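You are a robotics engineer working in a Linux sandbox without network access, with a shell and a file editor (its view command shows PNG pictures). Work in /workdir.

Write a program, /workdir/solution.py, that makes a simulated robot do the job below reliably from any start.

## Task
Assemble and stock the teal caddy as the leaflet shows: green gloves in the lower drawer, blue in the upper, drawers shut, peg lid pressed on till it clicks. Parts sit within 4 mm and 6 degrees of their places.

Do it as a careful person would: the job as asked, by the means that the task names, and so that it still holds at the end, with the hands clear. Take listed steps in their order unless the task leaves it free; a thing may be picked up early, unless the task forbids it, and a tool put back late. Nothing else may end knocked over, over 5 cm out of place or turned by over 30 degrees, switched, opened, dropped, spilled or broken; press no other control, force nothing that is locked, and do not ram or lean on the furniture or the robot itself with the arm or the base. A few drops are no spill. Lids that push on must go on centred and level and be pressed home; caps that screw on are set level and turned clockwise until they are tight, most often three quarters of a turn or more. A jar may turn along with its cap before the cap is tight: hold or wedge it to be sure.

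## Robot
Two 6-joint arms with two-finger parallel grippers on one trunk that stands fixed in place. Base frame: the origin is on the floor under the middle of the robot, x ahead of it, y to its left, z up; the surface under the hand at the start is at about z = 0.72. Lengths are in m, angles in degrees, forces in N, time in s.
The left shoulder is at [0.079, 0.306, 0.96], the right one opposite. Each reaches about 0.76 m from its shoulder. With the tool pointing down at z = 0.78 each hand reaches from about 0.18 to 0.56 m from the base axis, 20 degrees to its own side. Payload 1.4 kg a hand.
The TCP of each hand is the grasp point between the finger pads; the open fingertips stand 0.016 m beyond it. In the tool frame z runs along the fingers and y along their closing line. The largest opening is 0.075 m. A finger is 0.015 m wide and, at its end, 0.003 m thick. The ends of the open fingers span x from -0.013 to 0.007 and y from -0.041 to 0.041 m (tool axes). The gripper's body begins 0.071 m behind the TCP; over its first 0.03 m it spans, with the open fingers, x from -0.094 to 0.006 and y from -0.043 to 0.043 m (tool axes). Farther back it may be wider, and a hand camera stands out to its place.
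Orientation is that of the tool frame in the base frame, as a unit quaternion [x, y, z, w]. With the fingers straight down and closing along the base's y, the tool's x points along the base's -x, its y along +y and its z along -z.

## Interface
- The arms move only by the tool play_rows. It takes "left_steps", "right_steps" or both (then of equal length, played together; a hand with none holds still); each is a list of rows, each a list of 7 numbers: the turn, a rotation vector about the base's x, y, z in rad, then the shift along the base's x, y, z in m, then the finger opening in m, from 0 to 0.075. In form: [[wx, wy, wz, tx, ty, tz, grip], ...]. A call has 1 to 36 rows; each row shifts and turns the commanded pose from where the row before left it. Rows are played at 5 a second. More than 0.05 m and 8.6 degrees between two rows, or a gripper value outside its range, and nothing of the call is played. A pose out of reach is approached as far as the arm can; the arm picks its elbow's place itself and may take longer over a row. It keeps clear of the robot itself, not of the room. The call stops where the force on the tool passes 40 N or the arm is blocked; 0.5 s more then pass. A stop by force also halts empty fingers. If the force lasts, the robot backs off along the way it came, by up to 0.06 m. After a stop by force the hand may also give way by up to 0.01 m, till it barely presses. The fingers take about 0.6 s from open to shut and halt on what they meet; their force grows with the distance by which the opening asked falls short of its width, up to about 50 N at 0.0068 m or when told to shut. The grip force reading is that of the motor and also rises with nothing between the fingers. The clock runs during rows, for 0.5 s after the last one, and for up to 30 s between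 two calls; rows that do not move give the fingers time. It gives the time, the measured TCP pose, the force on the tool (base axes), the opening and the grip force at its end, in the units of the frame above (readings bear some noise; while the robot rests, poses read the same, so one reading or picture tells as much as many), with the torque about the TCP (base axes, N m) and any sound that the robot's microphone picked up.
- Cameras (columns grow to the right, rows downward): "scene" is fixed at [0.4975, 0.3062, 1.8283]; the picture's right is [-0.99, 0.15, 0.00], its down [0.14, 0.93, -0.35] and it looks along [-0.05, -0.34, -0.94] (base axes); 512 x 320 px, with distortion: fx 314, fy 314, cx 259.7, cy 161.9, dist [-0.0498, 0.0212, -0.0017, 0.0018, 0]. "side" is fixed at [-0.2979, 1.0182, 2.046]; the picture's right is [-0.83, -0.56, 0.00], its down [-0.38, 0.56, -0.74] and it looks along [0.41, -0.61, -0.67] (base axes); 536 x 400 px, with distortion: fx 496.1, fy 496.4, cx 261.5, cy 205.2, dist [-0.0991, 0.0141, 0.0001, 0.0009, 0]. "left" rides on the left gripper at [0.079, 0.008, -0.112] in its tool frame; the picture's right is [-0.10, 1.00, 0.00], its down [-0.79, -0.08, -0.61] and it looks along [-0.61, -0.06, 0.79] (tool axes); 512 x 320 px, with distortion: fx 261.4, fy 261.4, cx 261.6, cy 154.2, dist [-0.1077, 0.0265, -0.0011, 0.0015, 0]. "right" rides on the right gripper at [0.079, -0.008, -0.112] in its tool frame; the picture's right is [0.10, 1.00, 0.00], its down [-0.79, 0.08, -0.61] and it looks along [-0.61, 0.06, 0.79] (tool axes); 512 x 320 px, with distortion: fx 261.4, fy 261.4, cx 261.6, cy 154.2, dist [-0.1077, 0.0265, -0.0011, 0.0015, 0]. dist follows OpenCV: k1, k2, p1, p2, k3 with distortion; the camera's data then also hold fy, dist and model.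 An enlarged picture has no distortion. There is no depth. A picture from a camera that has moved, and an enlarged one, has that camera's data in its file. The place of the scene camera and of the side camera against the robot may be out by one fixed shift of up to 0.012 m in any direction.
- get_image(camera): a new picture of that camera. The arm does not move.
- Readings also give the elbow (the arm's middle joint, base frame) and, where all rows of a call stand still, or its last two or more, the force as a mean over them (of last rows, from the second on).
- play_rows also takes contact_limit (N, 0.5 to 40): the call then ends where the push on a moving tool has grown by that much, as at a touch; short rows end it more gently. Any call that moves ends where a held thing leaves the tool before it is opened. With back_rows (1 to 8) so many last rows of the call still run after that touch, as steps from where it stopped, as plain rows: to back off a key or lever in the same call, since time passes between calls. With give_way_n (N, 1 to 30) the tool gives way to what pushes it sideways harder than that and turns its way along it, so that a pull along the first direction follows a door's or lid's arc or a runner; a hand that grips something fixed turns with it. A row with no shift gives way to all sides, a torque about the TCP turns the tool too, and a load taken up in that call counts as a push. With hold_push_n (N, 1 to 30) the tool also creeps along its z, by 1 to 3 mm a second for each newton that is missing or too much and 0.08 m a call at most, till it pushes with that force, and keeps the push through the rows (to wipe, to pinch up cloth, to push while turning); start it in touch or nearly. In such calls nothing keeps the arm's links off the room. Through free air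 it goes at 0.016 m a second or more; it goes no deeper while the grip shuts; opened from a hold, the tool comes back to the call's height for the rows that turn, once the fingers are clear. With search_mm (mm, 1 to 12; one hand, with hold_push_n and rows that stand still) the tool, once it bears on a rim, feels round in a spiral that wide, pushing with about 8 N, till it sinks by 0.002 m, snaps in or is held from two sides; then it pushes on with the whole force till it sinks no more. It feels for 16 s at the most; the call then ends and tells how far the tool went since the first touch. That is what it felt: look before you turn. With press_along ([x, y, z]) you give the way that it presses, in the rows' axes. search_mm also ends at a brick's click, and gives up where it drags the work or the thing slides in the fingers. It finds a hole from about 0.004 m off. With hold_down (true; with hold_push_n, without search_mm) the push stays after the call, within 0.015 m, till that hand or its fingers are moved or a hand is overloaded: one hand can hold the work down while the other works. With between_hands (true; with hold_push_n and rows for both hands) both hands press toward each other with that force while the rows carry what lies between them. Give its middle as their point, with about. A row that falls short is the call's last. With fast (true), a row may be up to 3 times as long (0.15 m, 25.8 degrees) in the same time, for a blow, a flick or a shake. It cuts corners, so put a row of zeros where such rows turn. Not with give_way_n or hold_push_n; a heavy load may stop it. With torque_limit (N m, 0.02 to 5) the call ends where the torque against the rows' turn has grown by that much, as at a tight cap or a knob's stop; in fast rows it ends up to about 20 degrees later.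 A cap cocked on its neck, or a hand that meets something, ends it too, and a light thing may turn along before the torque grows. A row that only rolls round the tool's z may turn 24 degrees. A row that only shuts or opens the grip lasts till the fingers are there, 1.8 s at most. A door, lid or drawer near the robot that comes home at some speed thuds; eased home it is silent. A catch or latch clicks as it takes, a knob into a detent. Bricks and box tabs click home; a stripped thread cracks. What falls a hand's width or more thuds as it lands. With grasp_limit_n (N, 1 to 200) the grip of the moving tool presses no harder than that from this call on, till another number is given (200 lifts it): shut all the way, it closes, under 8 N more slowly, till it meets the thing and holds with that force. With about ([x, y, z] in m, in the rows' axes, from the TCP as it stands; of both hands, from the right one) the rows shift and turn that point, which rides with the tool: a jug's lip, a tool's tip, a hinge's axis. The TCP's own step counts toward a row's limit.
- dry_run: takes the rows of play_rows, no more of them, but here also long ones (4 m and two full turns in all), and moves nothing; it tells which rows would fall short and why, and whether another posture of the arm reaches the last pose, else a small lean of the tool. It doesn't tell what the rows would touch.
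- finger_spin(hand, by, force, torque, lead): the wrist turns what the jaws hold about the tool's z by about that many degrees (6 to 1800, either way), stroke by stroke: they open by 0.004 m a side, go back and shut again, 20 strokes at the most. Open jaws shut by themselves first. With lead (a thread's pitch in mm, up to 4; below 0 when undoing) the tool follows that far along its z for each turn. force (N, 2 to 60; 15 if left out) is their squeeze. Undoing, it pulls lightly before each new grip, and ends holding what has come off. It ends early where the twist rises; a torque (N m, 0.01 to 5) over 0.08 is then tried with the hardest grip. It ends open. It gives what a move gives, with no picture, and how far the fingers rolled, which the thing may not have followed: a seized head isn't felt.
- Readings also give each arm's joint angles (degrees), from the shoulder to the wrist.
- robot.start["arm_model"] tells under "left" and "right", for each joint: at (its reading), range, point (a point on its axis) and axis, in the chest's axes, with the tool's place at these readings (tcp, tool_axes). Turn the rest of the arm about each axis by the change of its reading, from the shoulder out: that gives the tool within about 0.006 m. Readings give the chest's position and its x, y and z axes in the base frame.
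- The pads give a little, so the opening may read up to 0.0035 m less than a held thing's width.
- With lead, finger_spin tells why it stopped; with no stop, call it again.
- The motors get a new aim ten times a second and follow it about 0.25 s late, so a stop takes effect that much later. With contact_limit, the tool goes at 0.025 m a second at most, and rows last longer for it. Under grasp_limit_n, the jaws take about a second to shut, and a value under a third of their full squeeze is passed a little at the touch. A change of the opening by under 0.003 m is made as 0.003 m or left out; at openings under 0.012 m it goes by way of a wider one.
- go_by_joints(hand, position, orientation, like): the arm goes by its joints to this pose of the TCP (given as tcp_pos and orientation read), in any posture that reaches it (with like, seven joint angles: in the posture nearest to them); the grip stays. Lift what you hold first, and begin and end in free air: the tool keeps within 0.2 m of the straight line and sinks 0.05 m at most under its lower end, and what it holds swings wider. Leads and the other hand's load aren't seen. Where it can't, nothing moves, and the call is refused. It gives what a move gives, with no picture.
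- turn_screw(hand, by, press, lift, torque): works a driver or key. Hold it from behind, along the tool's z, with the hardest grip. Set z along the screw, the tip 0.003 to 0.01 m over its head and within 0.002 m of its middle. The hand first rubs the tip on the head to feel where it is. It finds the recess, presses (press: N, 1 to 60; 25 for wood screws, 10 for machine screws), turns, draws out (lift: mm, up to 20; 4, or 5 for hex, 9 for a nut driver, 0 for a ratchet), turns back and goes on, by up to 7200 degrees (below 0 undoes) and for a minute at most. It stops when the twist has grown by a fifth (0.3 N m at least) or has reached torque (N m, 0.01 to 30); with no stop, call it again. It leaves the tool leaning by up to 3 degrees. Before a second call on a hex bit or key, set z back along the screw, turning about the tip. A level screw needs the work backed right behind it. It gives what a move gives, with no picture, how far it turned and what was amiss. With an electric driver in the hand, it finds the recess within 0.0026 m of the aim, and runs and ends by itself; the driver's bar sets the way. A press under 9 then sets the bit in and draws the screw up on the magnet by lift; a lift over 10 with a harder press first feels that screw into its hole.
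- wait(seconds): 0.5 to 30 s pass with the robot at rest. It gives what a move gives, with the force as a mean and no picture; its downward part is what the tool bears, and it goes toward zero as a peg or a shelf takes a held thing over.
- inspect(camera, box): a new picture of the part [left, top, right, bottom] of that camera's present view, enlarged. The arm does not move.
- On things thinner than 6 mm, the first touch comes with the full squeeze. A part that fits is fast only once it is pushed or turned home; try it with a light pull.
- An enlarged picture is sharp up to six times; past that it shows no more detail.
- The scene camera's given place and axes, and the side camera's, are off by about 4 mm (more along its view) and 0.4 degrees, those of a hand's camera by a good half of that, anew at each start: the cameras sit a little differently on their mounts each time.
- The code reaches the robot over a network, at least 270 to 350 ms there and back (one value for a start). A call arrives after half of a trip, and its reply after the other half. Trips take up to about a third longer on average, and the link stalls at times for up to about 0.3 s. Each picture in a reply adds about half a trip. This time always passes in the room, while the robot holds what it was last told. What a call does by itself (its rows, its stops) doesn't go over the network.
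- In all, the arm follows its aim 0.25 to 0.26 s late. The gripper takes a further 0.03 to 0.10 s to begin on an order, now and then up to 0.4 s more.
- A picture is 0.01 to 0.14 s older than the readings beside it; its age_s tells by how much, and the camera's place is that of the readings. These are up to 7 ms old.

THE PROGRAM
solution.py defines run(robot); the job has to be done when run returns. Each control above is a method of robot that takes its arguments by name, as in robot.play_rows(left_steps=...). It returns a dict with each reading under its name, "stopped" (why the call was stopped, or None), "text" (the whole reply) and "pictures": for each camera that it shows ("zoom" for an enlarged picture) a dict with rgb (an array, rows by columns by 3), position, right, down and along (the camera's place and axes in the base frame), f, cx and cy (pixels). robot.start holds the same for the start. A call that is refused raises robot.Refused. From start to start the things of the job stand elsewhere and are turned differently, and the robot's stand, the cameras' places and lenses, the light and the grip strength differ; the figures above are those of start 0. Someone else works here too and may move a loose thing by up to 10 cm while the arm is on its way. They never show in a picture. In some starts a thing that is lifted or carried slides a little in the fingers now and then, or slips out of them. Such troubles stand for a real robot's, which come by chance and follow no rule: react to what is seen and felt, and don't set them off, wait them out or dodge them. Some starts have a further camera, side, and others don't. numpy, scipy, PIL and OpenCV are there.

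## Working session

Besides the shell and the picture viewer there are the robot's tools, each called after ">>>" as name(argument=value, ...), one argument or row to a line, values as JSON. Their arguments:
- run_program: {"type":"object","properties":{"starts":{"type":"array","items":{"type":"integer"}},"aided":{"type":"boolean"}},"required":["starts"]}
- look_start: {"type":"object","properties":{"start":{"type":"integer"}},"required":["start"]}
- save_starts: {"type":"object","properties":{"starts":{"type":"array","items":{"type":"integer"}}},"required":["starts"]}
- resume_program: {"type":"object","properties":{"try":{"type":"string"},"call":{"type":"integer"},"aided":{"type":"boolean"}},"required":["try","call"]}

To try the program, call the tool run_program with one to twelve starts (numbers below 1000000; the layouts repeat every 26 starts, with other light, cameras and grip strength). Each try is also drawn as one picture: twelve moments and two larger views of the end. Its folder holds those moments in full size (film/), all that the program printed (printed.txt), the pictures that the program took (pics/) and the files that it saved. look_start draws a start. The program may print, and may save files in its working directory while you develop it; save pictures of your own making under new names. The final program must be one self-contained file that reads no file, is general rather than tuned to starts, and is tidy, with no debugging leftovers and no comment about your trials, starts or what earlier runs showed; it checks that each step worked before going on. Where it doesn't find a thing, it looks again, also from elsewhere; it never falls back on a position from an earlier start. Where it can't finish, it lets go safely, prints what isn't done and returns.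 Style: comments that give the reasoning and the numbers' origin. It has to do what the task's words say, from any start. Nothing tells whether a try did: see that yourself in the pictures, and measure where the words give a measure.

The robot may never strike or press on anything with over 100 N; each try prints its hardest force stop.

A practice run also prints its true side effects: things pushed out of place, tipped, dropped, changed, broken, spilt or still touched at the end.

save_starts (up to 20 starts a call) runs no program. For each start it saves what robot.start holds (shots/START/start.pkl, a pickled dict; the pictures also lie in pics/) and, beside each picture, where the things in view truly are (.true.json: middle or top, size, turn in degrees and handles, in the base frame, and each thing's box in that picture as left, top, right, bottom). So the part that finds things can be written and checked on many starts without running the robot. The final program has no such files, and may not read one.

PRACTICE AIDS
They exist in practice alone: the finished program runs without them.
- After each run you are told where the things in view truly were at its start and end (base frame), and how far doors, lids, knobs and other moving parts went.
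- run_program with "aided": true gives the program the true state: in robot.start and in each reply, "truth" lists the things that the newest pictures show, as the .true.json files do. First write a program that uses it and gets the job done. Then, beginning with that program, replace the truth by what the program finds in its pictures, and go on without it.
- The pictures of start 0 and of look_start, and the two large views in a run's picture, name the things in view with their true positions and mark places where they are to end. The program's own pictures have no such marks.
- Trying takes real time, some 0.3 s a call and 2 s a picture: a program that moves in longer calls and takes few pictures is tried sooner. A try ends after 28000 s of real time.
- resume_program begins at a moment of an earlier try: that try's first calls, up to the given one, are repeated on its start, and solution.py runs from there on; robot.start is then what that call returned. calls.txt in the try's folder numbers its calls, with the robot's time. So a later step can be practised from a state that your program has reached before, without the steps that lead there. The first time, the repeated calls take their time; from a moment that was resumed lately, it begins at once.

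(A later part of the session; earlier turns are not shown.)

>>> run_program(
  starts=[12,10,21,14],
  aided=true,
)

```text
start 12: the program ran to its end; ended at 258 s after 123 calls; force stops 0; side effects: org drawer1 is still touched; picture: runs/018_start12/film.png
truly, at the start (base frame, m): long divider middle [0.57, -0.21, 0.753], turned 0.0 degrees; short divider middle [0.405, -0.07, 0.747], turned -90.0 degrees; short divider middle [0.405, -0.112, 0.747], turned -90.0 degrees; short divider middle [0.405, -0.154, 0.747], turned -90.0 degrees; white drawer middle [0.565, 0.32, 0.746], turned -90.0 degrees; white drawer middle [0.565, 0.193, 0.746], turned -90.0 degrees; green glove bundle middle [0.38, 0.325, 0.734], turned -90.0 degrees; blue glove bundle middle [0.38, 0.23, 0.734], turned -90.0 degrees; plaster tape roll middle [0.355, 0.15, 0.736], turned -90.0 degrees; pink lotion bottle middle [0.43, -0.335, 0.78], turned -90.0 degrees; red dressing carton middle [0.43, -0.255, 0.764], turned -90.0 degrees; brown antiseptic bottle middle [0.345, -0.205, 0.763], turned -90.0 degrees; yellow cotton bud tub middle [0.345, -0.27, 0.764], turned -90.0 degrees; purple gauze roll middle [0.345, -0.34, 0.761], turned -90.0 degrees; peg lid middle [0.575, -0.31, 0.746], turned -90.0 degrees; grey parts tray middle [0.48, -0.005, 0.729], turned -90.0 degrees
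truly, at the end (base frame, m): long divider middle [0.571, -0.124, 0.757], turned 91.0 degrees; short divider middle [0.535, -0.151, 0.751], turned -89.0 degrees; short divider middle [0.405, -0.112, 0.747], turned -90.0 degrees; short divider middle [0.608, -0.123, 0.751], turned -89.0 degrees; white drawer middle [0.565, 0.32, 0.746], turned -90.0 degrees; white drawer middle [0.571, 0.089, 0.877], turned -82.0 degrees; green glove bundle middle [0.38, 0.325, 0.734], turned -90.0 degrees; blue glove bundle middle [0.38, 0.23, 0.734], turned -90.0 degrees; plaster tape roll middle [0.355, 0.15, 0.736], turned -90.0 degrees; pink lotion bottle middle [0.43, -0.335, 0.78], turned -90.0 degrees; red dressing carton middle [0.43, -0.255, 0.764], turned -90.0 degrees; brown antiseptic bottle middle [0.345, -0.205, 0.763], turned -90.0 degrees; yellow cotton bud tub middle [0.345, -0.27, 0.764], turned -90.0 degrees; purple gauze roll middle [0.345, -0.34, 0.761], turned -90.0 degrees; peg lid middle [0.575, -0.31, 0.746], turned -90.0 degrees; teal caddy middle [0.57, -0.073, 0.776], turned -89.0 degrees
[59] done the long divider [ 0.19  0.39  0.69 -0.04  0.01  0.12]
[84] done the back divider [ 0.16  0.18  0.39  0.12 -0.08  0.03]
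[112] done the front right divider [0.4  0.22 0.38 0.11 0.27 0.2 ]
[123] TROUBLE the left arm was stopped: stopped in row 23 (left hand): the arm was blocked; the commanded pose is now the measured one

start 10: the program ran to its end; ended at 213 s after 98 calls; force stops 0; side effects: org drawer0 is still touched; picture: runs/018_start10/film.png
truly, at the start (base frame, m): long divider middle [0.57, -0.21, 0.753], turned 0.0 degrees; short divider middle [0.405, -0.07, 0.747], turned -90.0 degrees; short divider middle [0.405, -0.112, 0.747], turned -90.0 degrees; short divider middle [0.405, -0.154, 0.747], turned -90.0 degrees; white drawer middle [0.565, 0.32, 0.746], turned -90.0 degrees; white drawer middle [0.565, 0.193, 0.746], turned -90.0 degrees; green glove bundle middle [0.38, 0.325, 0.734], turned -90.0 degrees; blue glove bundle middle [0.38, 0.23, 0.734], turned -90.0 degrees; plaster tape roll middle [0.355, 0.15, 0.736], turned -90.0 degrees; pink lotion bottle middle [0.43, -0.335, 0.78], turned -90.0 degrees; red dressing carton middle [0.43, -0.255, 0.764], turned -90.0 degrees; brown antiseptic bottle middle [0.345, -0.205, 0.763], turned -90.0 degrees; yellow cotton bud tub middle [0.345, -0.27, 0.764], turned -90.0 degrees; purple gauze roll middle [0.345, -0.34, 0.761], turned -90.0 degrees; peg lid middle [0.575, -0.31, 0.746], turned -90.0 degrees; grey parts tray middle [0.48, -0.005, 0.729], turned -90.0 degrees
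truly, at the end (base frame, m): long divider middle [0.571, -0.125, 0.757], turned 90.0 degrees; short divider middle [0.608, -0.125, 0.751], turned -90.0 degrees; short divider middle [0.405, -0.112, 0.747], turned -90.0 degrees; short divider middle [0.405, -0.154, 0.747], turned -90.0 degrees; white drawer middle [0.543, -0.144, 0.802], turned -92.0 degrees; white drawer middle [0.565, 0.193, 0.746], turned -90.0 degrees; green glove bundle middle [0.38, 0.325, 0.734], turned -90.0 degrees; blue glove bundle middle [0.38, 0.23, 0.734], turned -90.0 degrees; plaster tape roll middle [0.355, 0.15, 0.736], turned -90.0 degrees; pink lotion bottle middle [0.43, -0.335, 0.78], turned -90.0 degrees; red dressing carton middle [0.43, -0.255, 0.764], turned -90.0 degrees; brown antiseptic bottle middle [0.345, -0.205, 0.763], turned -90.0 degrees; yellow cotton bud tub middle [0.345, -0.27, 0.764], turned -90.0 degrees; purple gauze roll middle [0.345, -0.34, 0.761], turned -90.0 degrees; peg lid middle [0.575, -0.31, 0.746], turned -90.0 degrees; teal caddy middle [0.571, -0.074, 0.776], turned -90.0 degrees
[60] done the long divider [ 0.07  0.28  0.34 -0.25  0.29  0.05]
[85] done the back divider [ 0.18 -0.02  0.47  0.1  -0.14  0.02]
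[98] TROUBLE the short is not where it was

start 21: the program ran to its end; ended at 354 s after 178 calls; force stops 0; side effects: org drawer0 is still touched; picture: runs/018_start21/film.png
truly, at the start (base frame, m): long divider middle [0.57, -0.21, 0.753], turned 0.0 degrees; short divider middle [0.405, -0.07, 0.747], turned -90.0 degrees; short divider middle [0.405, -0.112, 0.747], turned -90.0 degrees; short divider middle [0.405, -0.154, 0.747], turned -90.0 degrees; white drawer middle [0.565, 0.32, 0.746], turned -90.0 degrees; white drawer middle [0.565, 0.193, 0.746], turned -90.0 degrees; green glove bundle middle [0.38, 0.325, 0.734], turned -90.0 degrees; blue glove bundle middle [0.38, 0.23, 0.734], turned -90.0 degrees; plaster tape roll middle [0.355, 0.15, 0.736], turned -90.0 degrees; pink lotion bottle middle [0.43, -0.335, 0.78], turned -90.0 degrees; red dressing carton middle [0.43, -0.255, 0.764], turned -90.0 degrees; brown antiseptic bottle middle [0.345, -0.205, 0.763], turned -90.0 degrees; yellow cotton bud tub middle [0.345, -0.27, 0.764], turned -90.0 degrees; purple gauze roll middle [0.345, -0.34, 0.761], turned -90.0 degrees; peg lid middle [0.575, -0.31, 0.746], turned -90.0 degrees; grey parts tray middle [0.48, -0.005, 0.729], turned -90.0 degrees
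truly, at the end (base frame, m): long divider middle [0.566, -0.068, 0.757], turned 90.0 degrees; short divider middle [0.604, -0.068, 0.751], turned -89.0 degrees; short divider middle [0.529, -0.043, 0.751], turned -90.0 degrees; short divider middle [0.53, -0.095, 0.751], turned -90.0 degrees; white drawer middle [0.272, 0.154, 0.826], turned -89.0 degrees; white drawer middle [0.565, 0.193, 0.746], turned -90.0 degrees; green glove bundle middle [0.38, 0.325, 0.734], turned -90.0 degrees; blue glove bundle middle [0.38, 0.23, 0.734], turned -90.0 degrees; plaster tape roll middle [0.355, 0.15, 0.736], turned -90.0 degrees; pink lotion bottle middle [0.43, -0.335, 0.78], turned -90.0 degrees; red dressing carton middle [0.43, -0.255, 0.764], turned -90.0 degrees; brown antiseptic bottle middle [0.345, -0.205, 0.763], turned -90.0 degrees; yellow cotton bud tub middle [0.345, -0.27, 0.764], turned -90.0 degrees; purple gauze roll middle [0.345, -0.34, 0.761], turned -90.0 degrees; peg lid middle [0.575, -0.31, 0.746], turned -90.0 degrees; grey parts tray middle [0.48, -0.005, 0.729], turned -90.0 degrees
[59] done the long divider [ 0.15 -0.19  0.41  0.18 -0.    0.21]
[88] done the back divider [ 0.28  0.15  0.64  0.05 -0.15  0.2 ]
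[113] done the front right divider [ 0.28 -0.17  0.33  0.32  0.07 -0.08]
[143] done the front left divider [ 0.02 -0.28  0.14  0.16 -0.22 -0.06]
[178] TROUBLE the drawer is not where it was

start 14: the program ran to its end; ended at 313 s after 166 calls; force stops 0; side effects: org drawer1 is still touched; picture: runs/018_start14/film.png
truly, at the start (base frame, m): long divider middle [0.57, -0.21, 0.753], turned 0.0 degrees; short divider middle [0.405, -0.07, 0.747], turned -90.0 degrees; short divider middle [0.405, -0.112, 0.747], turned -90.0 degrees; short divider middle [0.405, -0.154, 0.747], turned -90.0 degrees; white drawer middle [0.565, 0.32, 0.746], turned -90.0 degrees; white drawer middle [0.565, 0.193, 0.746], turned -90.0 degrees; green glove bundle middle [0.38, 0.325, 0.734], turned -90.0 degrees; blue glove bundle middle [0.38, 0.23, 0.734], turned -90.0 degrees; plaster tape roll middle [0.355, 0.15, 0.736], turned -90.0 degrees; pink lotion bottle middle [0.43, -0.335, 0.78], turned -90.0 degrees; red dressing carton middle [0.43, -0.255, 0.764], turned -90.0 degrees; brown antiseptic bottle middle [0.345, -0.205, 0.763], turned -90.0 degrees; yellow cotton bud tub middle [0.345, -0.27, 0.764], turned -90.0 degrees; purple gauze roll middle [0.345, -0.34, 0.761], turned -90.0 degrees; peg lid middle [0.575, -0.31, 0.746], turned -90.0 degrees; grey parts tray middle [0.48, -0.005, 0.729], turned -90.0 degrees
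truly, at the end (base frame, m): long divider middle [0.566, -0.068, 0.757], turned 90.0 degrees; short divider middle [0.528, -0.094, 0.751], turned -90.0 degrees; short divider middle [0.603, -0.068, 0.751], turned -90.0 degrees; short divider middle [0.53, -0.042, 0.751], turned -90.0 degrees; white drawer middle [0.565, 0.32, 0.746], turned -90.0 degrees; white drawer middle [0.345, 0.106, 0.82], turned -90.0 degrees; green glove bundle middle [0.38, 0.325, 0.734], turned -90.0 degrees; blue glove bundle middle [0.38, 0.23, 0.734], turned -90.0 degrees; plaster tape roll middle [0.355, 0.15, 0.736], turned -90.0 degrees; pink lotion bottle middle [0.43, -0.335, 0.78], turned -90.0 degrees; red dressing carton middle [0.43, -0.255, 0.764], turned -90.0 degrees; brown antiseptic bottle middle [0.345, -0.205, 0.763], turned -90.0 degrees; yellow cotton bud tub middle [0.345, -0.27, 0.764], turned -90.0 degrees; purple gauze roll middle [0.345, -0.34, 0.761], turned -90.0 degrees; peg lid middle [0.575, -0.31, 0.746], turned -90.0 degrees; grey parts tray middle [0.48, -0.005, 0.729], turned -90.0 degrees
[53] done the long divider [0.25 0.06 0.69 0.08 0.06 0.16]
[81] done the back divider [ 0.18 -0.23  0.43  0.32 -0.11  0.17]
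[103] done the front right divider [ 0.52 -0.09  0.43 -0.12  0.38 -0.06]
[137] done the front left divider [ 0.04 -0.33 -0.02  0.05  0.05 -0.15]
[166] TROUBLE the caddy is not where it was
```

```bash
cd /workdir && cut -c1-230 runs/018_start12/log.txt | sed -n '17,200p'
```

```text
[9] found caddy 0.69 [559.08 -16.16] -0.02
[9] found drawer 0.65 [569.56 194.54] -0.03
[9] checkpoint the long divider real 48 s, cpu 18 s {'play_rows': array([ 2.  ,  9.72, 40.  ]), 'get_image': array([1.  , 1.04, 0.  ]), 'inspect': array([6.  , 5.78, 0.  ])}
[9] plan the long divider right 0.92 turn 0.00 last [0. 0. 0.] at [-50.   0.  55.] azimuth 0.00 tilt 40.00
[10]   r tcp [ 365.6  -189.21  954.1 ] lag [-0.19 -2.94  0.1 ] F [-0.1, 0.1, 0.0] op 75.00 
[11] look right hand:0.80/134 long:0.82/24 short:0.83/20 short:0.83/20 brown:0.75/33 pink:0.80/56 yellow:0.75/17 purple:0.66/32 lid:0.84/65 red:0.75/49 drawer:0.71/12 caddy:0.84/259 drawer:0.59/21
[12]   r tcp [ 384.86 -135.09  924.18] lag [-1.06  2.43  0.14] F [1.4, 0.8, 0.5] op 75.00 
[13] look right hand:0.86/135 long:0.87/32 tape:0.87/74 green:0.91/43 blue:0.88/51 short:0.71/10 short:0.85/23 lid:0.76/68 drawer:0.27/12 caddy:0.86/281
[14]   r tcp [ 415.52 -208.19  915.01] lag [-0.4  -0.43  0.79] F [0.1, 1.0, 0.4] op 75.00 
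[15] look right hand:0.64/177 long:0.84/29 pink:0.61/52 lid:0.72/77 red:0.79/36 caddy:0.88/204
[16]   r tcp [365.88 -97.67 913.79] lag [-0.    0.33  0.02] F [-0.4, -0.4, 0.6] op 75.00 
[17] look right hand:0.83/134 tape:0.83/54 blue:0.61/10 short:0.86/24 short:0.85/23 brown:0.47/9 pink:0.74/45 yellow:0.78/15 lid:0.75/41 red:0.92/57 drawer:0.84/44 caddy:0.77/210 drawer:0.80/31
[18]   r tcp [ 199.15 -449.64  959.03] lag [-0.94  0.85 -1.03] F [1.2, 0.5, -0.2] op 75.00 
[19]   l tcp [367.4  172.29 953.7 ] lag [ 0.69  0.16 -0.3 ] F [-1.1, -0.2, -0.1] op 75.00 
[20] look left hand:0.73/127 long:0.57/24 tape:0.58/64 green:0.48/72 blue:0.42/77 short:0.75/21 short:0.73/14 drawer:0.80/50 caddy:0.52/265 drawer:0.75/82
[21]   l tcp [384.64 122.95 924.17] lag [-1.26 -0.07  0.21] F [1.3, -0.5, 0.0] op 75.00 
[22] look left hand:0.76/126 long:0.46/11 short:0.81/17 short:0.83/19 brown:0.84/34 pink:0.81/23 short:0.80/19 yellow:0.74/23 purple:0.56/28 red:0.78/29 drawer:0.89/31 caddy:0.78/210 drawer:0.75/104
[23]   l tcp [415.4  194.74 912.09] lag [-0.34  1.54 -1.82] F [-0.3, -0.8, 0.6] op 75.00 
[24] look left hand:0.72/155 short:0.75/14 drawer:0.72/82 caddy:0.67/209 drawer:0.76/77
[25]   l tcp [366.14  82.93 915.11] lag [ 0.23 -0.22  1.43] F [-1.4, 0.8, 0.8] op 75.00 
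[26] look left hand:0.79/124 long:0.75/24 tape:0.73/11 green:0.78/47 blue:0.82/50 short:0.85/23 short:0.85/22 short:0.67/14 lid:0.84/55 red:0.79/17 drawer:0.56/78 caddy:0.73/273 drawer:0.69/42
[27]   l tcp [364.34 -41.52 981.02] lag [-0.81  0.6  -0.73] F [-1.1, 0.7, -0.6] op 75.00 
[28] look left hand:0.70/162 long:0.79/26 pink:0.79/45 short:0.56/11 yellow:0.66/10 lid:0.85/53 red:0.88/38 drawer:0.77/18 caddy:0.78/234 drawer:0.84/29
[28] watch 0.98 0.98 [362.78 -40.38 982.35]
[29]   r tcp [ 516.59 -208.72  825.68] lag [2.89 1.09 1.67] F [0.4, -0.1, -0.3] op 22.40 
[30] look right hand:0.76/193 long:0.87/35 lid:0.78/132 caddy:0.89/213
[31]   r tcp [ 512.12 -210.49  796.35] lag [-1.93 -0.66 -2.68] F [-0.5, 0.2, 1.4] op 22.40 
[32] look right hand:0.74/193 long:0.82/30 lid:0.73/77 red:0.68/67 caddy:0.89/239
[33]   r tcp [ 514.78 -210.99  780.12] lag [ 0.74 -0.89  1.1 ] F [-0.6, -0.1, 0.7] op 22.40 
[34]   r tcp [ 514.67 -211.1   780.02] lag [-0.1 -0.1 -0.1] F [-0.7, 0.6, -0.3] op 3.00 
[35]   r tcp [ 556.72 -126.05  858.52] lag [-2.45 -0.17 -1.15] F [0.6, 0.0, -0.1] op 3.00 
[37] look right hand:0.67/159 tape:0.76/80 green:0.73/17 blue:0.81/35 short:0.85/23 caddy:0.76/465 lid:0.68/34 long:0.91/176
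[37]   at [-13.09   4.34  70.    -0.03   5.06  -0.01] in hand [-4.33 -0.09 -6.37 -0.09  5.07 -0.04] [(561, -79, 826, 90.0, 5)]
[38]   r tcp [ 559.71 -121.56  843.13] lag [-0.02  0.12 -0.65] F [-0.8, 0.0, 0.3] op 3.00 
[40] look right hand:0.67/163 tape:0.74/84 green:0.65/17 blue:0.84/33 short:0.87/26 caddy:0.76/537 lid:0.62/30 long:0.93/172
[40]   at [-5.38  1.81 58.29 -0.07  2.06  0.  ] in hand [-4.5  -0.11 -6.38 -0.14  5.25 -0.05] [(563, -72, 814, 90.0, 2)]
[41]   r tcp [ 559.8  -121.74  842.56] lag [-0.03 -0.09 -1.01] F [-0.3, 0.5, -1.4] op 3.00 
[43] look right hand:0.67/162 tape:0.72/87 green:0.63/17 blue:0.84/33 short:0.87/26 caddy:0.75/549 lid:0.66/29 long:0.94/172
[43]   at [-5.82  1.18 57.59  0.07  1.63 -0.03] in hand [-4.72 -0.12 -6.35 -0.16  5.2  -0.05] [(564, -73, 813, 90.0, 2)]
[44]   r tcp [ 559.76 -120.96  842.77] lag [-0.    0.55 -0.85] F [-3.3, -0.3, -1.4] op 3.00 
[46] look right hand:0.68/162 tape:0.74/87 green:0.66/17 blue:0.84/33 short:0.87/26 caddy:0.75/548 lid:0.64/29 long:0.95/173
[46]   at [-5.85  1.19 57.72 -0.09  1.44  0.08] in hand [-4.87 -0.12 -6.39 -0.19  5.22 -0.05] [(564, -73, 814, 90.0, 1)]
[47]   r tcp [ 559.51 -122.3   845.14] lag [-0.29 -0.96  1.41] F [-3.1, 0.3, -0.3] op 3.00 
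[49] look right hand:0.68/162 tape:0.74/84 green:0.65/17 blue:0.84/33 short:0.87/26 caddy:0.75/523 lid:0.61/29 long:0.94/176
[49]   at [-6.06  1.56 60.74  0.22  1.31 -0.16] in hand [-4.74 -0.13 -6.34 -0.2   5.21 -0.06] [(564, -74, 817, 90.0, 1)]
[50]   r tcp [ 559.86 -114.8   837.8 ] lag [0.14 0.22 0.05] F [0.0, 0.1, 0.0] op 3.00 
[51]   r tcp [ 560.4  -116.85  821.01] lag [ 0.65 -0.36 -0.38] F [-7.2, -0.7, 0.2] op 3.00 
[53] look right hand:0.67/162 tape:0.79/84 green:0.69/15 blue:0.85/31 short:0.84/25 caddy:0.74/656 lid:0.62/24 long:0.94/144
[53]   at [ 0.28  0.48 36.42 -0.08  0.75 -0.12] in hand [-4.56 -0.09 -7.06 -0.2   5.29 -0.05] [(565, -68, 792, 90.0, 1)]
[54]   r tcp [ 560.53 -117.05  784.05] lag [0.69 0.44 1.85] F [-0.3, -0.7, 1.5] op 3.00 
[56] look right hand:0.64/159 tape:0.89/95 green:0.55/13 blue:0.75/28 short:0.52/29 caddy:0.78/672 long:0.94/126
[56]   at [ 0.59  0.14  0.83 -0.18 -0.16  0.08] in hand [-4.41 -0.1  -6.41 -0.22  5.03 -0.04] [(565, -68, 757, 90.0, 0)]
[57]   r tcp [ 560.68 -116.38  784.48] lag [0.49 0.84 2.15] F [-0.7, 1.2, 0.6] op 12.90 
[58]   r tcp [ 561.66 -115.46  820.51] lag [1.02 1.15 0.99] F [1.8, -0.1, -0.4] op 12.90 
[59] look right hand:0.73/194 long:0.88/30 tape:0.79/86 green:0.71/15 blue:0.84/30 short:0.79/27 caddy:0.77/244
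[59] done the long divider [ 0.19  0.39  0.69 -0.04  0.01  0.12]
[59] checkpoint the back divider real 202 s, cpu 37 s {'play_rows': array([ 26.  , 113.84, 284.  ]), 'get_image': array([20.  , 22.14,  0.  ]), 'inspect': array([13.  , 14.74,  0.  ])}
[59] plan the back divider right 1.34 turn 0.00 last [0. 0. 0.] at [-5.  0. 42.] azimuth 0.00 tilt 35.00
[60]   r tcp [ 200.13 -450.15  962.4 ] lag [-0.01 -0.63  1.36] F [1.0, 0.0, 0.3] op 12.90 
[61]   l tcp [491.92  99.54 969.17] lag [2.06 0.31 2.39] F [1.9, -1.5, -0.2] op 75.00 
[62] look left hand:0.71/162 long:0.78/22 short:0.73/17 short:0.84/21 brown:0.79/28 pink:0.81/17 yellow:0.80/20 purple:0.72/26 lid:0.81/61 red:0.87/27 caddy:0.71/233
[62] watch 0.83 0.88 [490.14  98.39 969.52]
[63]   r tcp [ 392.15 -152.21  810.15] lag [-1.19  2.05 -0.89] F [-0.4, -0.8, -0.5] op 22.00 
[64] look right hand:0.78/191 long:0.89/32 short:0.87/32 short:0.87/33 brown:0.41/67 pink:0.51/27 yellow:0.65/15 lid:0.46/22 red:0.87/84 caddy:0.81/238
[65]   r tcp [ 394.61 -154.03  786.22] lag [1.   0.09 0.16] F [-0.3, -0.2, 0.8] op 22.00 
[66] look right hand:0.79/191 long:0.87/26 short:0.83/31 short:0.88/35 brown:0.40/112 pink:0.44/26 yellow:0.76/13 lid:0.48/17 red:0.88/82 caddy:0.78/171
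[67]   r tcp [ 395.06 -153.63  767.04] lag [1.1  0.74 0.99] F [0.0, 0.9, 1.2] op 22.00 
[68]   r tcp [ 394.86 -154.15  766.65] lag [-0.2 -0.5 -0.4] F [0.0, -0.1, -0.5] op 3.00 
[69]   r tcp [584.48 -67.93 849.2 ] lag [ 0.58 -0.52  1.38] F [0.1, -0.7, -0.1] op 3.00 
[71] look right hand:0.69/161 long:0.76/160 lid:0.87/162 caddy:0.82/700 short:0.70/114
[71]   at [-8.61 -0.12 78.53  0.07  0.32  0.14] in hand [-0.33  0.01 -1.09 -0.02  0.61 -0.01] [(405, -70, 747, -90.0, 0), (405, -112, 747, -90.0, 0), (593, -68, 829, -90.0, 0)]
[72]   r tcp [589.95 -68.13 829.75] lag [-1.63 -0.24  0.8 ] F [-2.1, -1.3, 0.5] op 3.00 
[74] look right hand:0.78/142 long:0.72/174 lid:0.89/100 caddy:0.80/741 short:0.72/114
[74]   at [-7.45 -0.04 59.17 -0.01  5.85 -0.02] in hand [-0.7  -0.04 -0.75 -0.06  0.33 -0.05] [(405, -70, 747, -90.0, 0), (405, -112, 747, -90.0, 0), (597, -68, 809, -90.0, 6)]
[75]   r tcp [595.53 -68.01 820.08] lag [-1.   -0.43 -4.18] F [1.6, 0.5, -0.3] op 3.00 
[76]   r tcp [594.51 -67.81 793.24] lag [ 0.29 -0.16 -2.51] F [5.4, 3.5, -0.9] op 3.00 
[78] look right hand:0.73/157 long:0.67/212 lid:0.80/39 caddy:0.81/789 short:0.82/50
[78]   at [-0.4  -0.42 22.12 -0.32  1.37 -0.08] in hand [-0.88 -0.05 -0.43 -0.06  0.53 -0.06] [(405, -70, 747, -90.0, 0), (405, -112, 747, -90.0, 0), (602, -68, 772, -90.0, 1)]
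[79]   r tcp [593.74 -66.49 768.84] lag [0.12 0.54 1.68] F [-4.1, -2.3, 3.4] op 3.00 
[81] look right hand:0.64/144 long:0.70/248 lid:0.64/13 caddy:0.85/797 short:0.74/22
[81]   at [ 0.51 -0.16  0.88 -0.18  0.34 -0.09] in hand [-0.79 -0.05 -0.46 -0.06  0.39 -0.06] [(405, -70, 747, -90.0, 0), (405, -112, 747, -90.0, 0), (603, -68, 751, -90.0, 0)]
[82]   r tcp [594.16 -66.82 767.41] lag [ 0.12  0.64 -0.02] F [-0.2, 0.0, 0.8] op 12.90 
[83]   r tcp [594.72 -66.3  798.53] lag [ 0.63  0.43 -4.02] F [-1.0, -1.0, -0.1] op 12.90 
[84] look right hand:0.76/194 long:0.71/127 short:0.75/23 lid:0.76/31 caddy:0.79/263
[84] done the back divider [ 0.16  0.18  0.39  0.12 -0.08  0.03]
[84] checkpoint the front right divider real 276 s, cpu 42 s {'play_rows': array([ 39.  , 168.38, 435.  ]), 'get_image': array([28.  , 31.49,  0.  ]), 'inspect': array([17., 20.,  0.])}
[84] plan the front right divider right 1.39 turn 0.00 last [0. 0. 0.] at [-5.  0. 42.] azimuth 0.00 tilt 15.00
[84] watch 0.83 0.88 [491.21  98.69 968.47]
[85]   r tcp [391.99 -71.26 811.47] lag [-1.88 -1.4  -0.46] F [1.3, -1.6, -0.1] op 22.00 
[86] look right hand:0.84/151 long:0.76/21 short:0.87/36 brown:0.63/12 lid:0.81/74 red:0.90/45 drawer:0.68/17 caddy:0.76/171 drawer:0.58/12
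[87]   r tcp [395.5  -68.35 787.37] lag [1.62 1.61 1.32] F [-1.1, -1.3, 0.4] op 22.00 
[88] look right hand:0.83/151 long:0.80/21 short:0.86/47 lid:0.74/73 red:0.89/32 drawer:0.73/15 caddy:0.77/146
[89]   r tcp [394.38 -69.52 766.8 ] lag [0.49 0.34 0.67] F [0.4, 0.5, 0.2] op 22.00 
[90]   r tcp [394.39 -70.12 765.92] lag [-0.  -0.6 -0.9] F [0.0, -0.8, 0.7] op 3.00 
[91]   r tcp [510.31 -95.84 825.88] lag [-0.06 -2.57  0.32] F [1.4, 0.8, 0.9] op 3.00 
[93] look right hand:0.77/123 long:0.88/129 lid:0.81/145 caddy:0.81/751 short:0.91/39 red:0.88/65 short:0.85/97
[93]   at [-8.19 -1.26 57.09  0.29 -0.13 -0.  ] in hand [-0.1  -0.08 -0.54 -0.08  0.58  0.03] [(520, -95, 807, -90.0, 0), (405, -112, 747, -90.0, 0), (603, -68, 751, -90.0, 0)]
[94]   r tcp [514.19 -92.36 809.95] lag [-0.17  1.4   0.98] F [-0.9, -0.6, 0.2] op 3.00 
[96] look right hand:0.76/125 long:0.93/127 lid:0.84/96 caddy:0.79/816 short:0.89/40 red:0.88/45 short:0.81/100
[96]   at [-5.42  1.29 40.64 -0.11  1.48  0.35] in hand [-0.05 -0.11 -0.5  -0.12  0.63  0.03] [(523, -93, 791, -89.0, 1), (405, -112, 747, -90.0, 0), (603, -68, 751, -90.0, 0)]
[97]   r tcp [514.39 -92.68 809.17] lag [0.17 0.95 0.23] F [-2.1, -1.3, 0.2] op 3.00 
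[99] look right hand:0.76/125 long:0.92/130 lid:0.88/95 caddy:0.78/820 short:0.91/40 red:0.90/44 short:0.83/99
[99]   at [-5.41  1.72 39.92  0.07  1.72  0.14] in hand [-0.21 -0.13 -0.46 -0.14  0.65  0.02] [(523, -92, 790, -90.0, 2), (405, -112, 747, -90.0, 0), (603, -68, 751, -90.0, 0)]
[100]   r tcp [514.48 -93.96 807.39] lag [ 0.07 -0.28 -1.57] F [0.4, -0.1, -0.4] op 3.00 
[102] look right hand:0.75/125 long:0.92/131 lid:0.87/96 caddy:0.79/786 short:0.89/40 red:0.91/44 short:0.85/98
[102]   at [-5.05  0.31 37.9   0.14  1.29 -0.15] in hand [-0.18 -0.14 -0.51 -0.17  0.67  0.02] [(524, -94, 788, -90.0, 1), (405, -112, 747, -90.0, 0), (603, -68, 751, -90.0, 0)]
[103]   r tcp [520.34 -93.17 802.75] lag [-0.56  0.47 -0.33] F [-1.9, -1.0, -0.2] op 3.00 
[104]   r tcp [518.92 -94.6  787.57] lag [-0.77 -0.93 -1.73] F [-3.5, -1.7, -0.2] op 3.00 
[106] look right hand:0.77/125 long:0.92/118 lid:0.91/72 caddy:0.79/818 short:0.91/40 red:0.89/35 short:0.81/83
[106]   at [-0.37 -0.79 18.44 -0.14  0.82 -0.2 ] in hand [-0.21 -0.15 -0.53 -0.18  0.6   0.02] [(528, -95, 769, -90.0, 1), (405, -112, 747, -90.0, 0), (603, -68, 751, -90.0, 0)]
[107]   r tcp [519.2  -92.83 769.87] lag [-0.14  0.53  2.73] F [1.4, -0.1, 3.0] op 3.00 
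[109] look right hand:0.77/125 long:0.89/108 lid:0.85/56 caddy:0.81/781 short:0.91/42 red:0.84/25 short:0.68/57
[109]   at [ 1.06  0.02  0.78 -0.14  0.28  0.14] in hand [ 0.12 -0.14 -0.67 -0.19  0.63  0.02] [(530, -94, 751, -90.0, 0), (405, -112, 747, -90.0, 0), (603, -68, 751, -90.0, 0)]
[110]   r tcp [519.4  -92.79 768.89] lag [-0.14  0.73  1.23] F [-0.4, -0.1, -0.7] op 13.10 
[111]   r tcp [517.91 -92.22 803.11] lag [-1.56  0.48 -0.81] F [-3.1, -0.9, -1.3] op 13.10 
[112] look right hand:0.84/150 long:0.86/83 short:0.80/39 lid:0.84/74 caddy:0.78/368
[112] done the front right divider [0.4  0.22 0.38 0.11 0.27 0.2 ]
[112] checkpoint the front left divider real 355 s, cpu 47 s {'play_rows': array([ 52.  , 217.18, 511.  ]), 'get_image': array([37. , 44.8,  0. ]), 'inspect': array([23.  , 31.32,  0.  ])}
[112] plan the front left divider left 1.19 turn 0.00 last [0. 0. 0.] at [-15.   0.  42.] azimuth 0.00 tilt 35.00
[113]   r tcp [ 200.94 -450.31  964.17] lag [-0.05 -0.98  3.74] F [1.4, -0.2, 0.7] op 13.10 
[114]   l tcp [198.62 449.08 961.57] lag [-0.72 -1.28  1.49] F [-0.3, 0.6, 0.2] op 75.00 
[115]   r tcp [ 512.3  -187.73  924.84] lag [-0.81  1.82 -0.29] F [-1.1, 0.0, -0.9] op 13.10 
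[116] look right hand:0.74/185 long:0.89/42 tape:0.83/60 green:0.77/18 blue:0.79/30 short:0.71/27 short:0.72/31 drawer:0.29/18 caddy:0.77/205
[116] watch 0.75 0.75 [ 511.85 -189.17  925.74]
[117]   l tcp [517.98 238.67 809.72] lag [ 0.55 -0.4  -1.14] F [-2.7, 0.7, 0.8] op 21.70 
[118] look left hand:0.74/179 short:0.83/25 drawer:0.77/162 caddy:0.83/106 drawer:0.71/131
[119]   l tcp [517.02 239.78 785.43] lag [-0.74 -0.39 -0.52] F [0.2, 0.2, 0.6] op 21.70 
[120] look left hand:0.71/179 short:0.74/19 drawer:0.74/153 caddy:0.86/109 drawer:0.67/125
[121]   l tcp [516.68 241.89 765.96] lag [-0.88  0.91 -0.05] F [0.0, 0.3, -0.6] op 21.70 
[122]   l tcp [516.76 241.72 765.19] lag [ 0.1 -0.2 -0.8] F [-0.8, -0.4, 1.6] op 2.30 
[123]   l tcp [516.16 112.83 916.83] lag [ 17.37 155.13  89.01] F [2.2, -1.3, 0.9] op 2.30 stopped in row 23 (left hand): the arm was blocked; the commanded pose is now the measured one
[123] TROUBLE the left arm was stopped: stopped in row 23 (left hand): the arm was blocked; the commanded pose is now the measured one
[123] checkpoint end real 413 s, cpu 50 s {'play_rows': array([ 60.  , 269.21, 660.  ]), 'get_image': array([40. , 48.7,  0. ]), 'inspect': array([23.  , 31.32,  0.  ])}
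```

View /workdir/runs/018_start12/film.png

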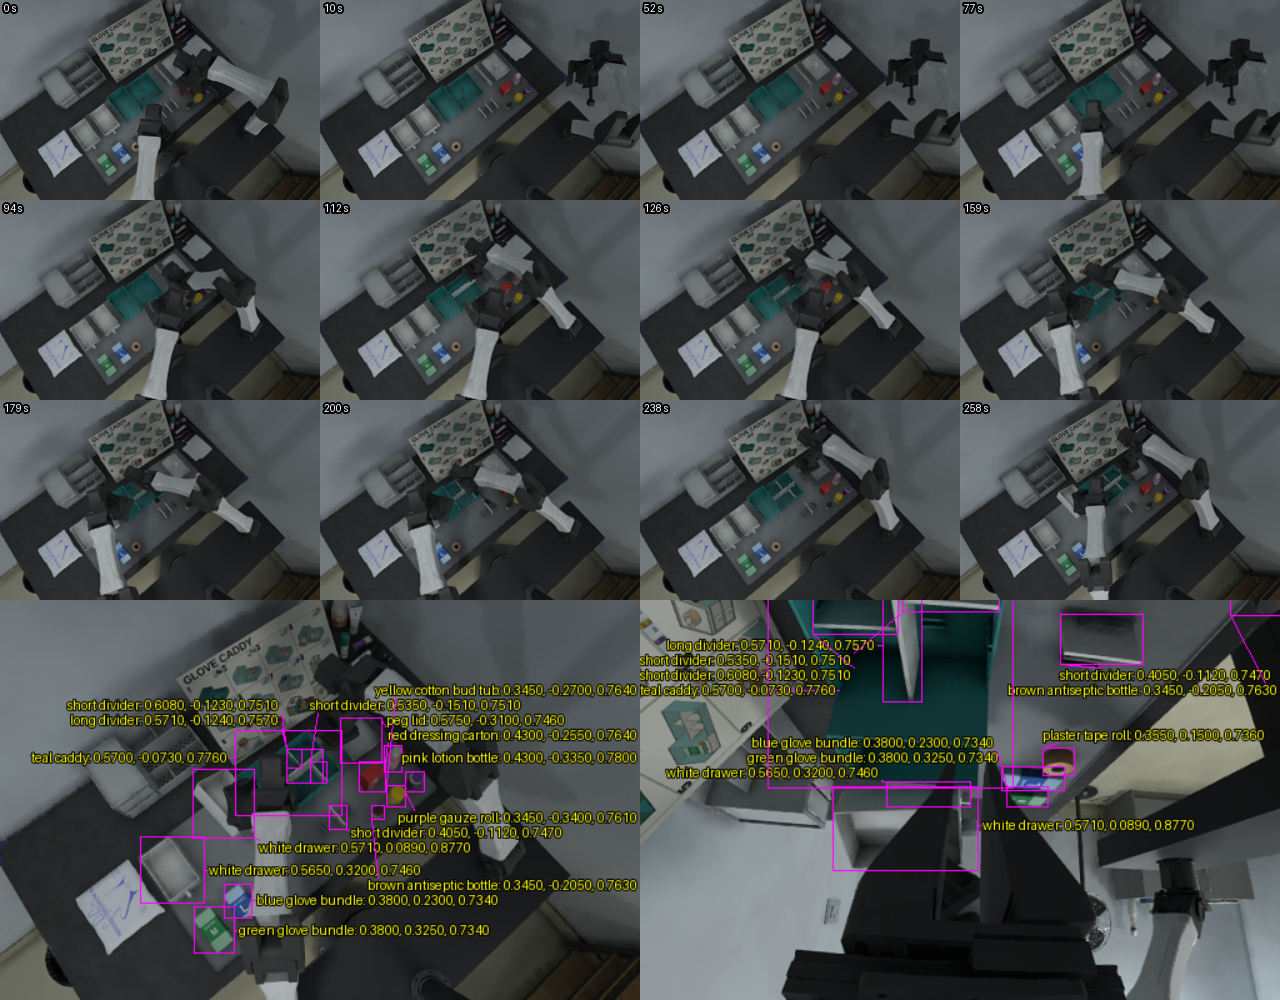

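```bash
cd /workdir && grep found runs/018_start12/log.txt; grep found runs/018_start10/log.txt; cat /tmp/s1.py
```

```text
[9] found long 0.90 [ 566.65 -211.07] -0.14
[9] found tape 0.88 [351.04 148.97] 0.94
[9] found green 0.86 [375.6  325.03] -0.87
[9] found blue 0.84 [375.46 229.53] 0.50
[9] found short 0.84 [ 400.35 -154.31] -0.04
[9] found short 0.84 [400.6  -70.15] -0.08
[9] found brown 0.84 [ 339.66 -205.49] -3.76
[9] found pink 0.83 [ 425.1  -335.12] 0.30
[9] found short 0.82 [535.46 239.74] -0.04
[9] found yellow 0.82 [ 339.03 -269.53] -1.91
[9] found purple 0.78 [ 339.52 -339.59] -3.33
[9] found lid 0.76 [ 570.11 -309.49] 0.01
[9] found red 0.73 [ 424.27 -255.  ] 0.69
[9] found drawer 0.71 [569.69 321.59] 0.07
[9] found caddy 0.69 [559.08 -16.16] -0.02
[9] found drawer 0.65 [569.56 194.54] -0.03
[9] found blue 0.87 [394.97 226.27] 0.36
[9] found tape 0.86 [369.95 145.7 ] 8.84
[9] found long 0.86 [ 585.3  -213.45] -0.30
[9] found brown 0.85 [ 359.77 -207.45] 4.97
[9] found green 0.84 [395.33 321.05] 1.66
[9] found short 0.84 [419.52 -72.92] -0.15
[9] found yellow 0.81 [ 358.33 -271.9 ] 2.49
[9] found short 0.81 [556.14 362.26] -0.33
[9] found short 0.81 [568.92 235.72] -0.03
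[9] found red 0.77 [ 443.4  -257.88] 0.90
[9] found purple 0.76 [ 358.18 -343.11] -1.13
[9] found pink 0.75 [ 442.71 -337.61] 0.61
[9] found lid 0.73 [ 588.53 -312.94] -0.22
[9] found caddy 0.70 [577.82 -20.  ] 0.24
[9] found drawer 0.66 [588.55 317.54] -0.07
[9] found drawer 0.63 [574.87 190.6 ] 179.92
import sys; sys.path.insert(0,'/workdir')
from dev import *
ns={'__name__':'sol'}; exec(compile(open('/workdir/solution.py').read(),'/workdir/solution.py','exec'),ns); globals().update({k:v for k,v in ns.items() if k[:2]!='__'})
d='runs/013_start12/pics/'
class F:
    start=pickle.load(open('shots/12/start.pkl','rb')); z=sorted(glob.glob(d+'*zoom.png'))
    def get_image(s,camera): return {'pictures':{'scene':loadpic(d+'010_scene.png')}}
    def inspect(s,camera,box): return {'pictures':{'zoom':loadpic(s.z.pop(0))}}
print(F.start['pictures']['scene']['position'],F.start['pictures']['scene']['f'],loadpic(d+'010_scene.png')['position'])
F.start['pictures']['scene']=loadpic(d+'000_scene.png')
J=Job(F()); J.park=lambda a:None; DEV.show=False
for a in J.arms: a.tool.solids=hand_shape(.07)[:1]; a.foot.local=shift(0,0,-900)
J.find_tray()
of=J.belief.fit
def fit(p,th,*a,**k):
    T0=th[0].world(); h=of(p,th,*a,**k)
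    if th[0].kind in('long','pink'): print('   ',T0[:3,3]*1000,round(heading(T0)),'->',th[0].world()[:3,3]*1000,round(heading(th[0].world())),round(support(*h.values()),2),sum(len(x) for x in h.values()), tw(camera_pose(F.start['pictures']['scene']),J.overhead.local))
    return h

t=time.time(); J.survey(); print(time.time()-t)
```

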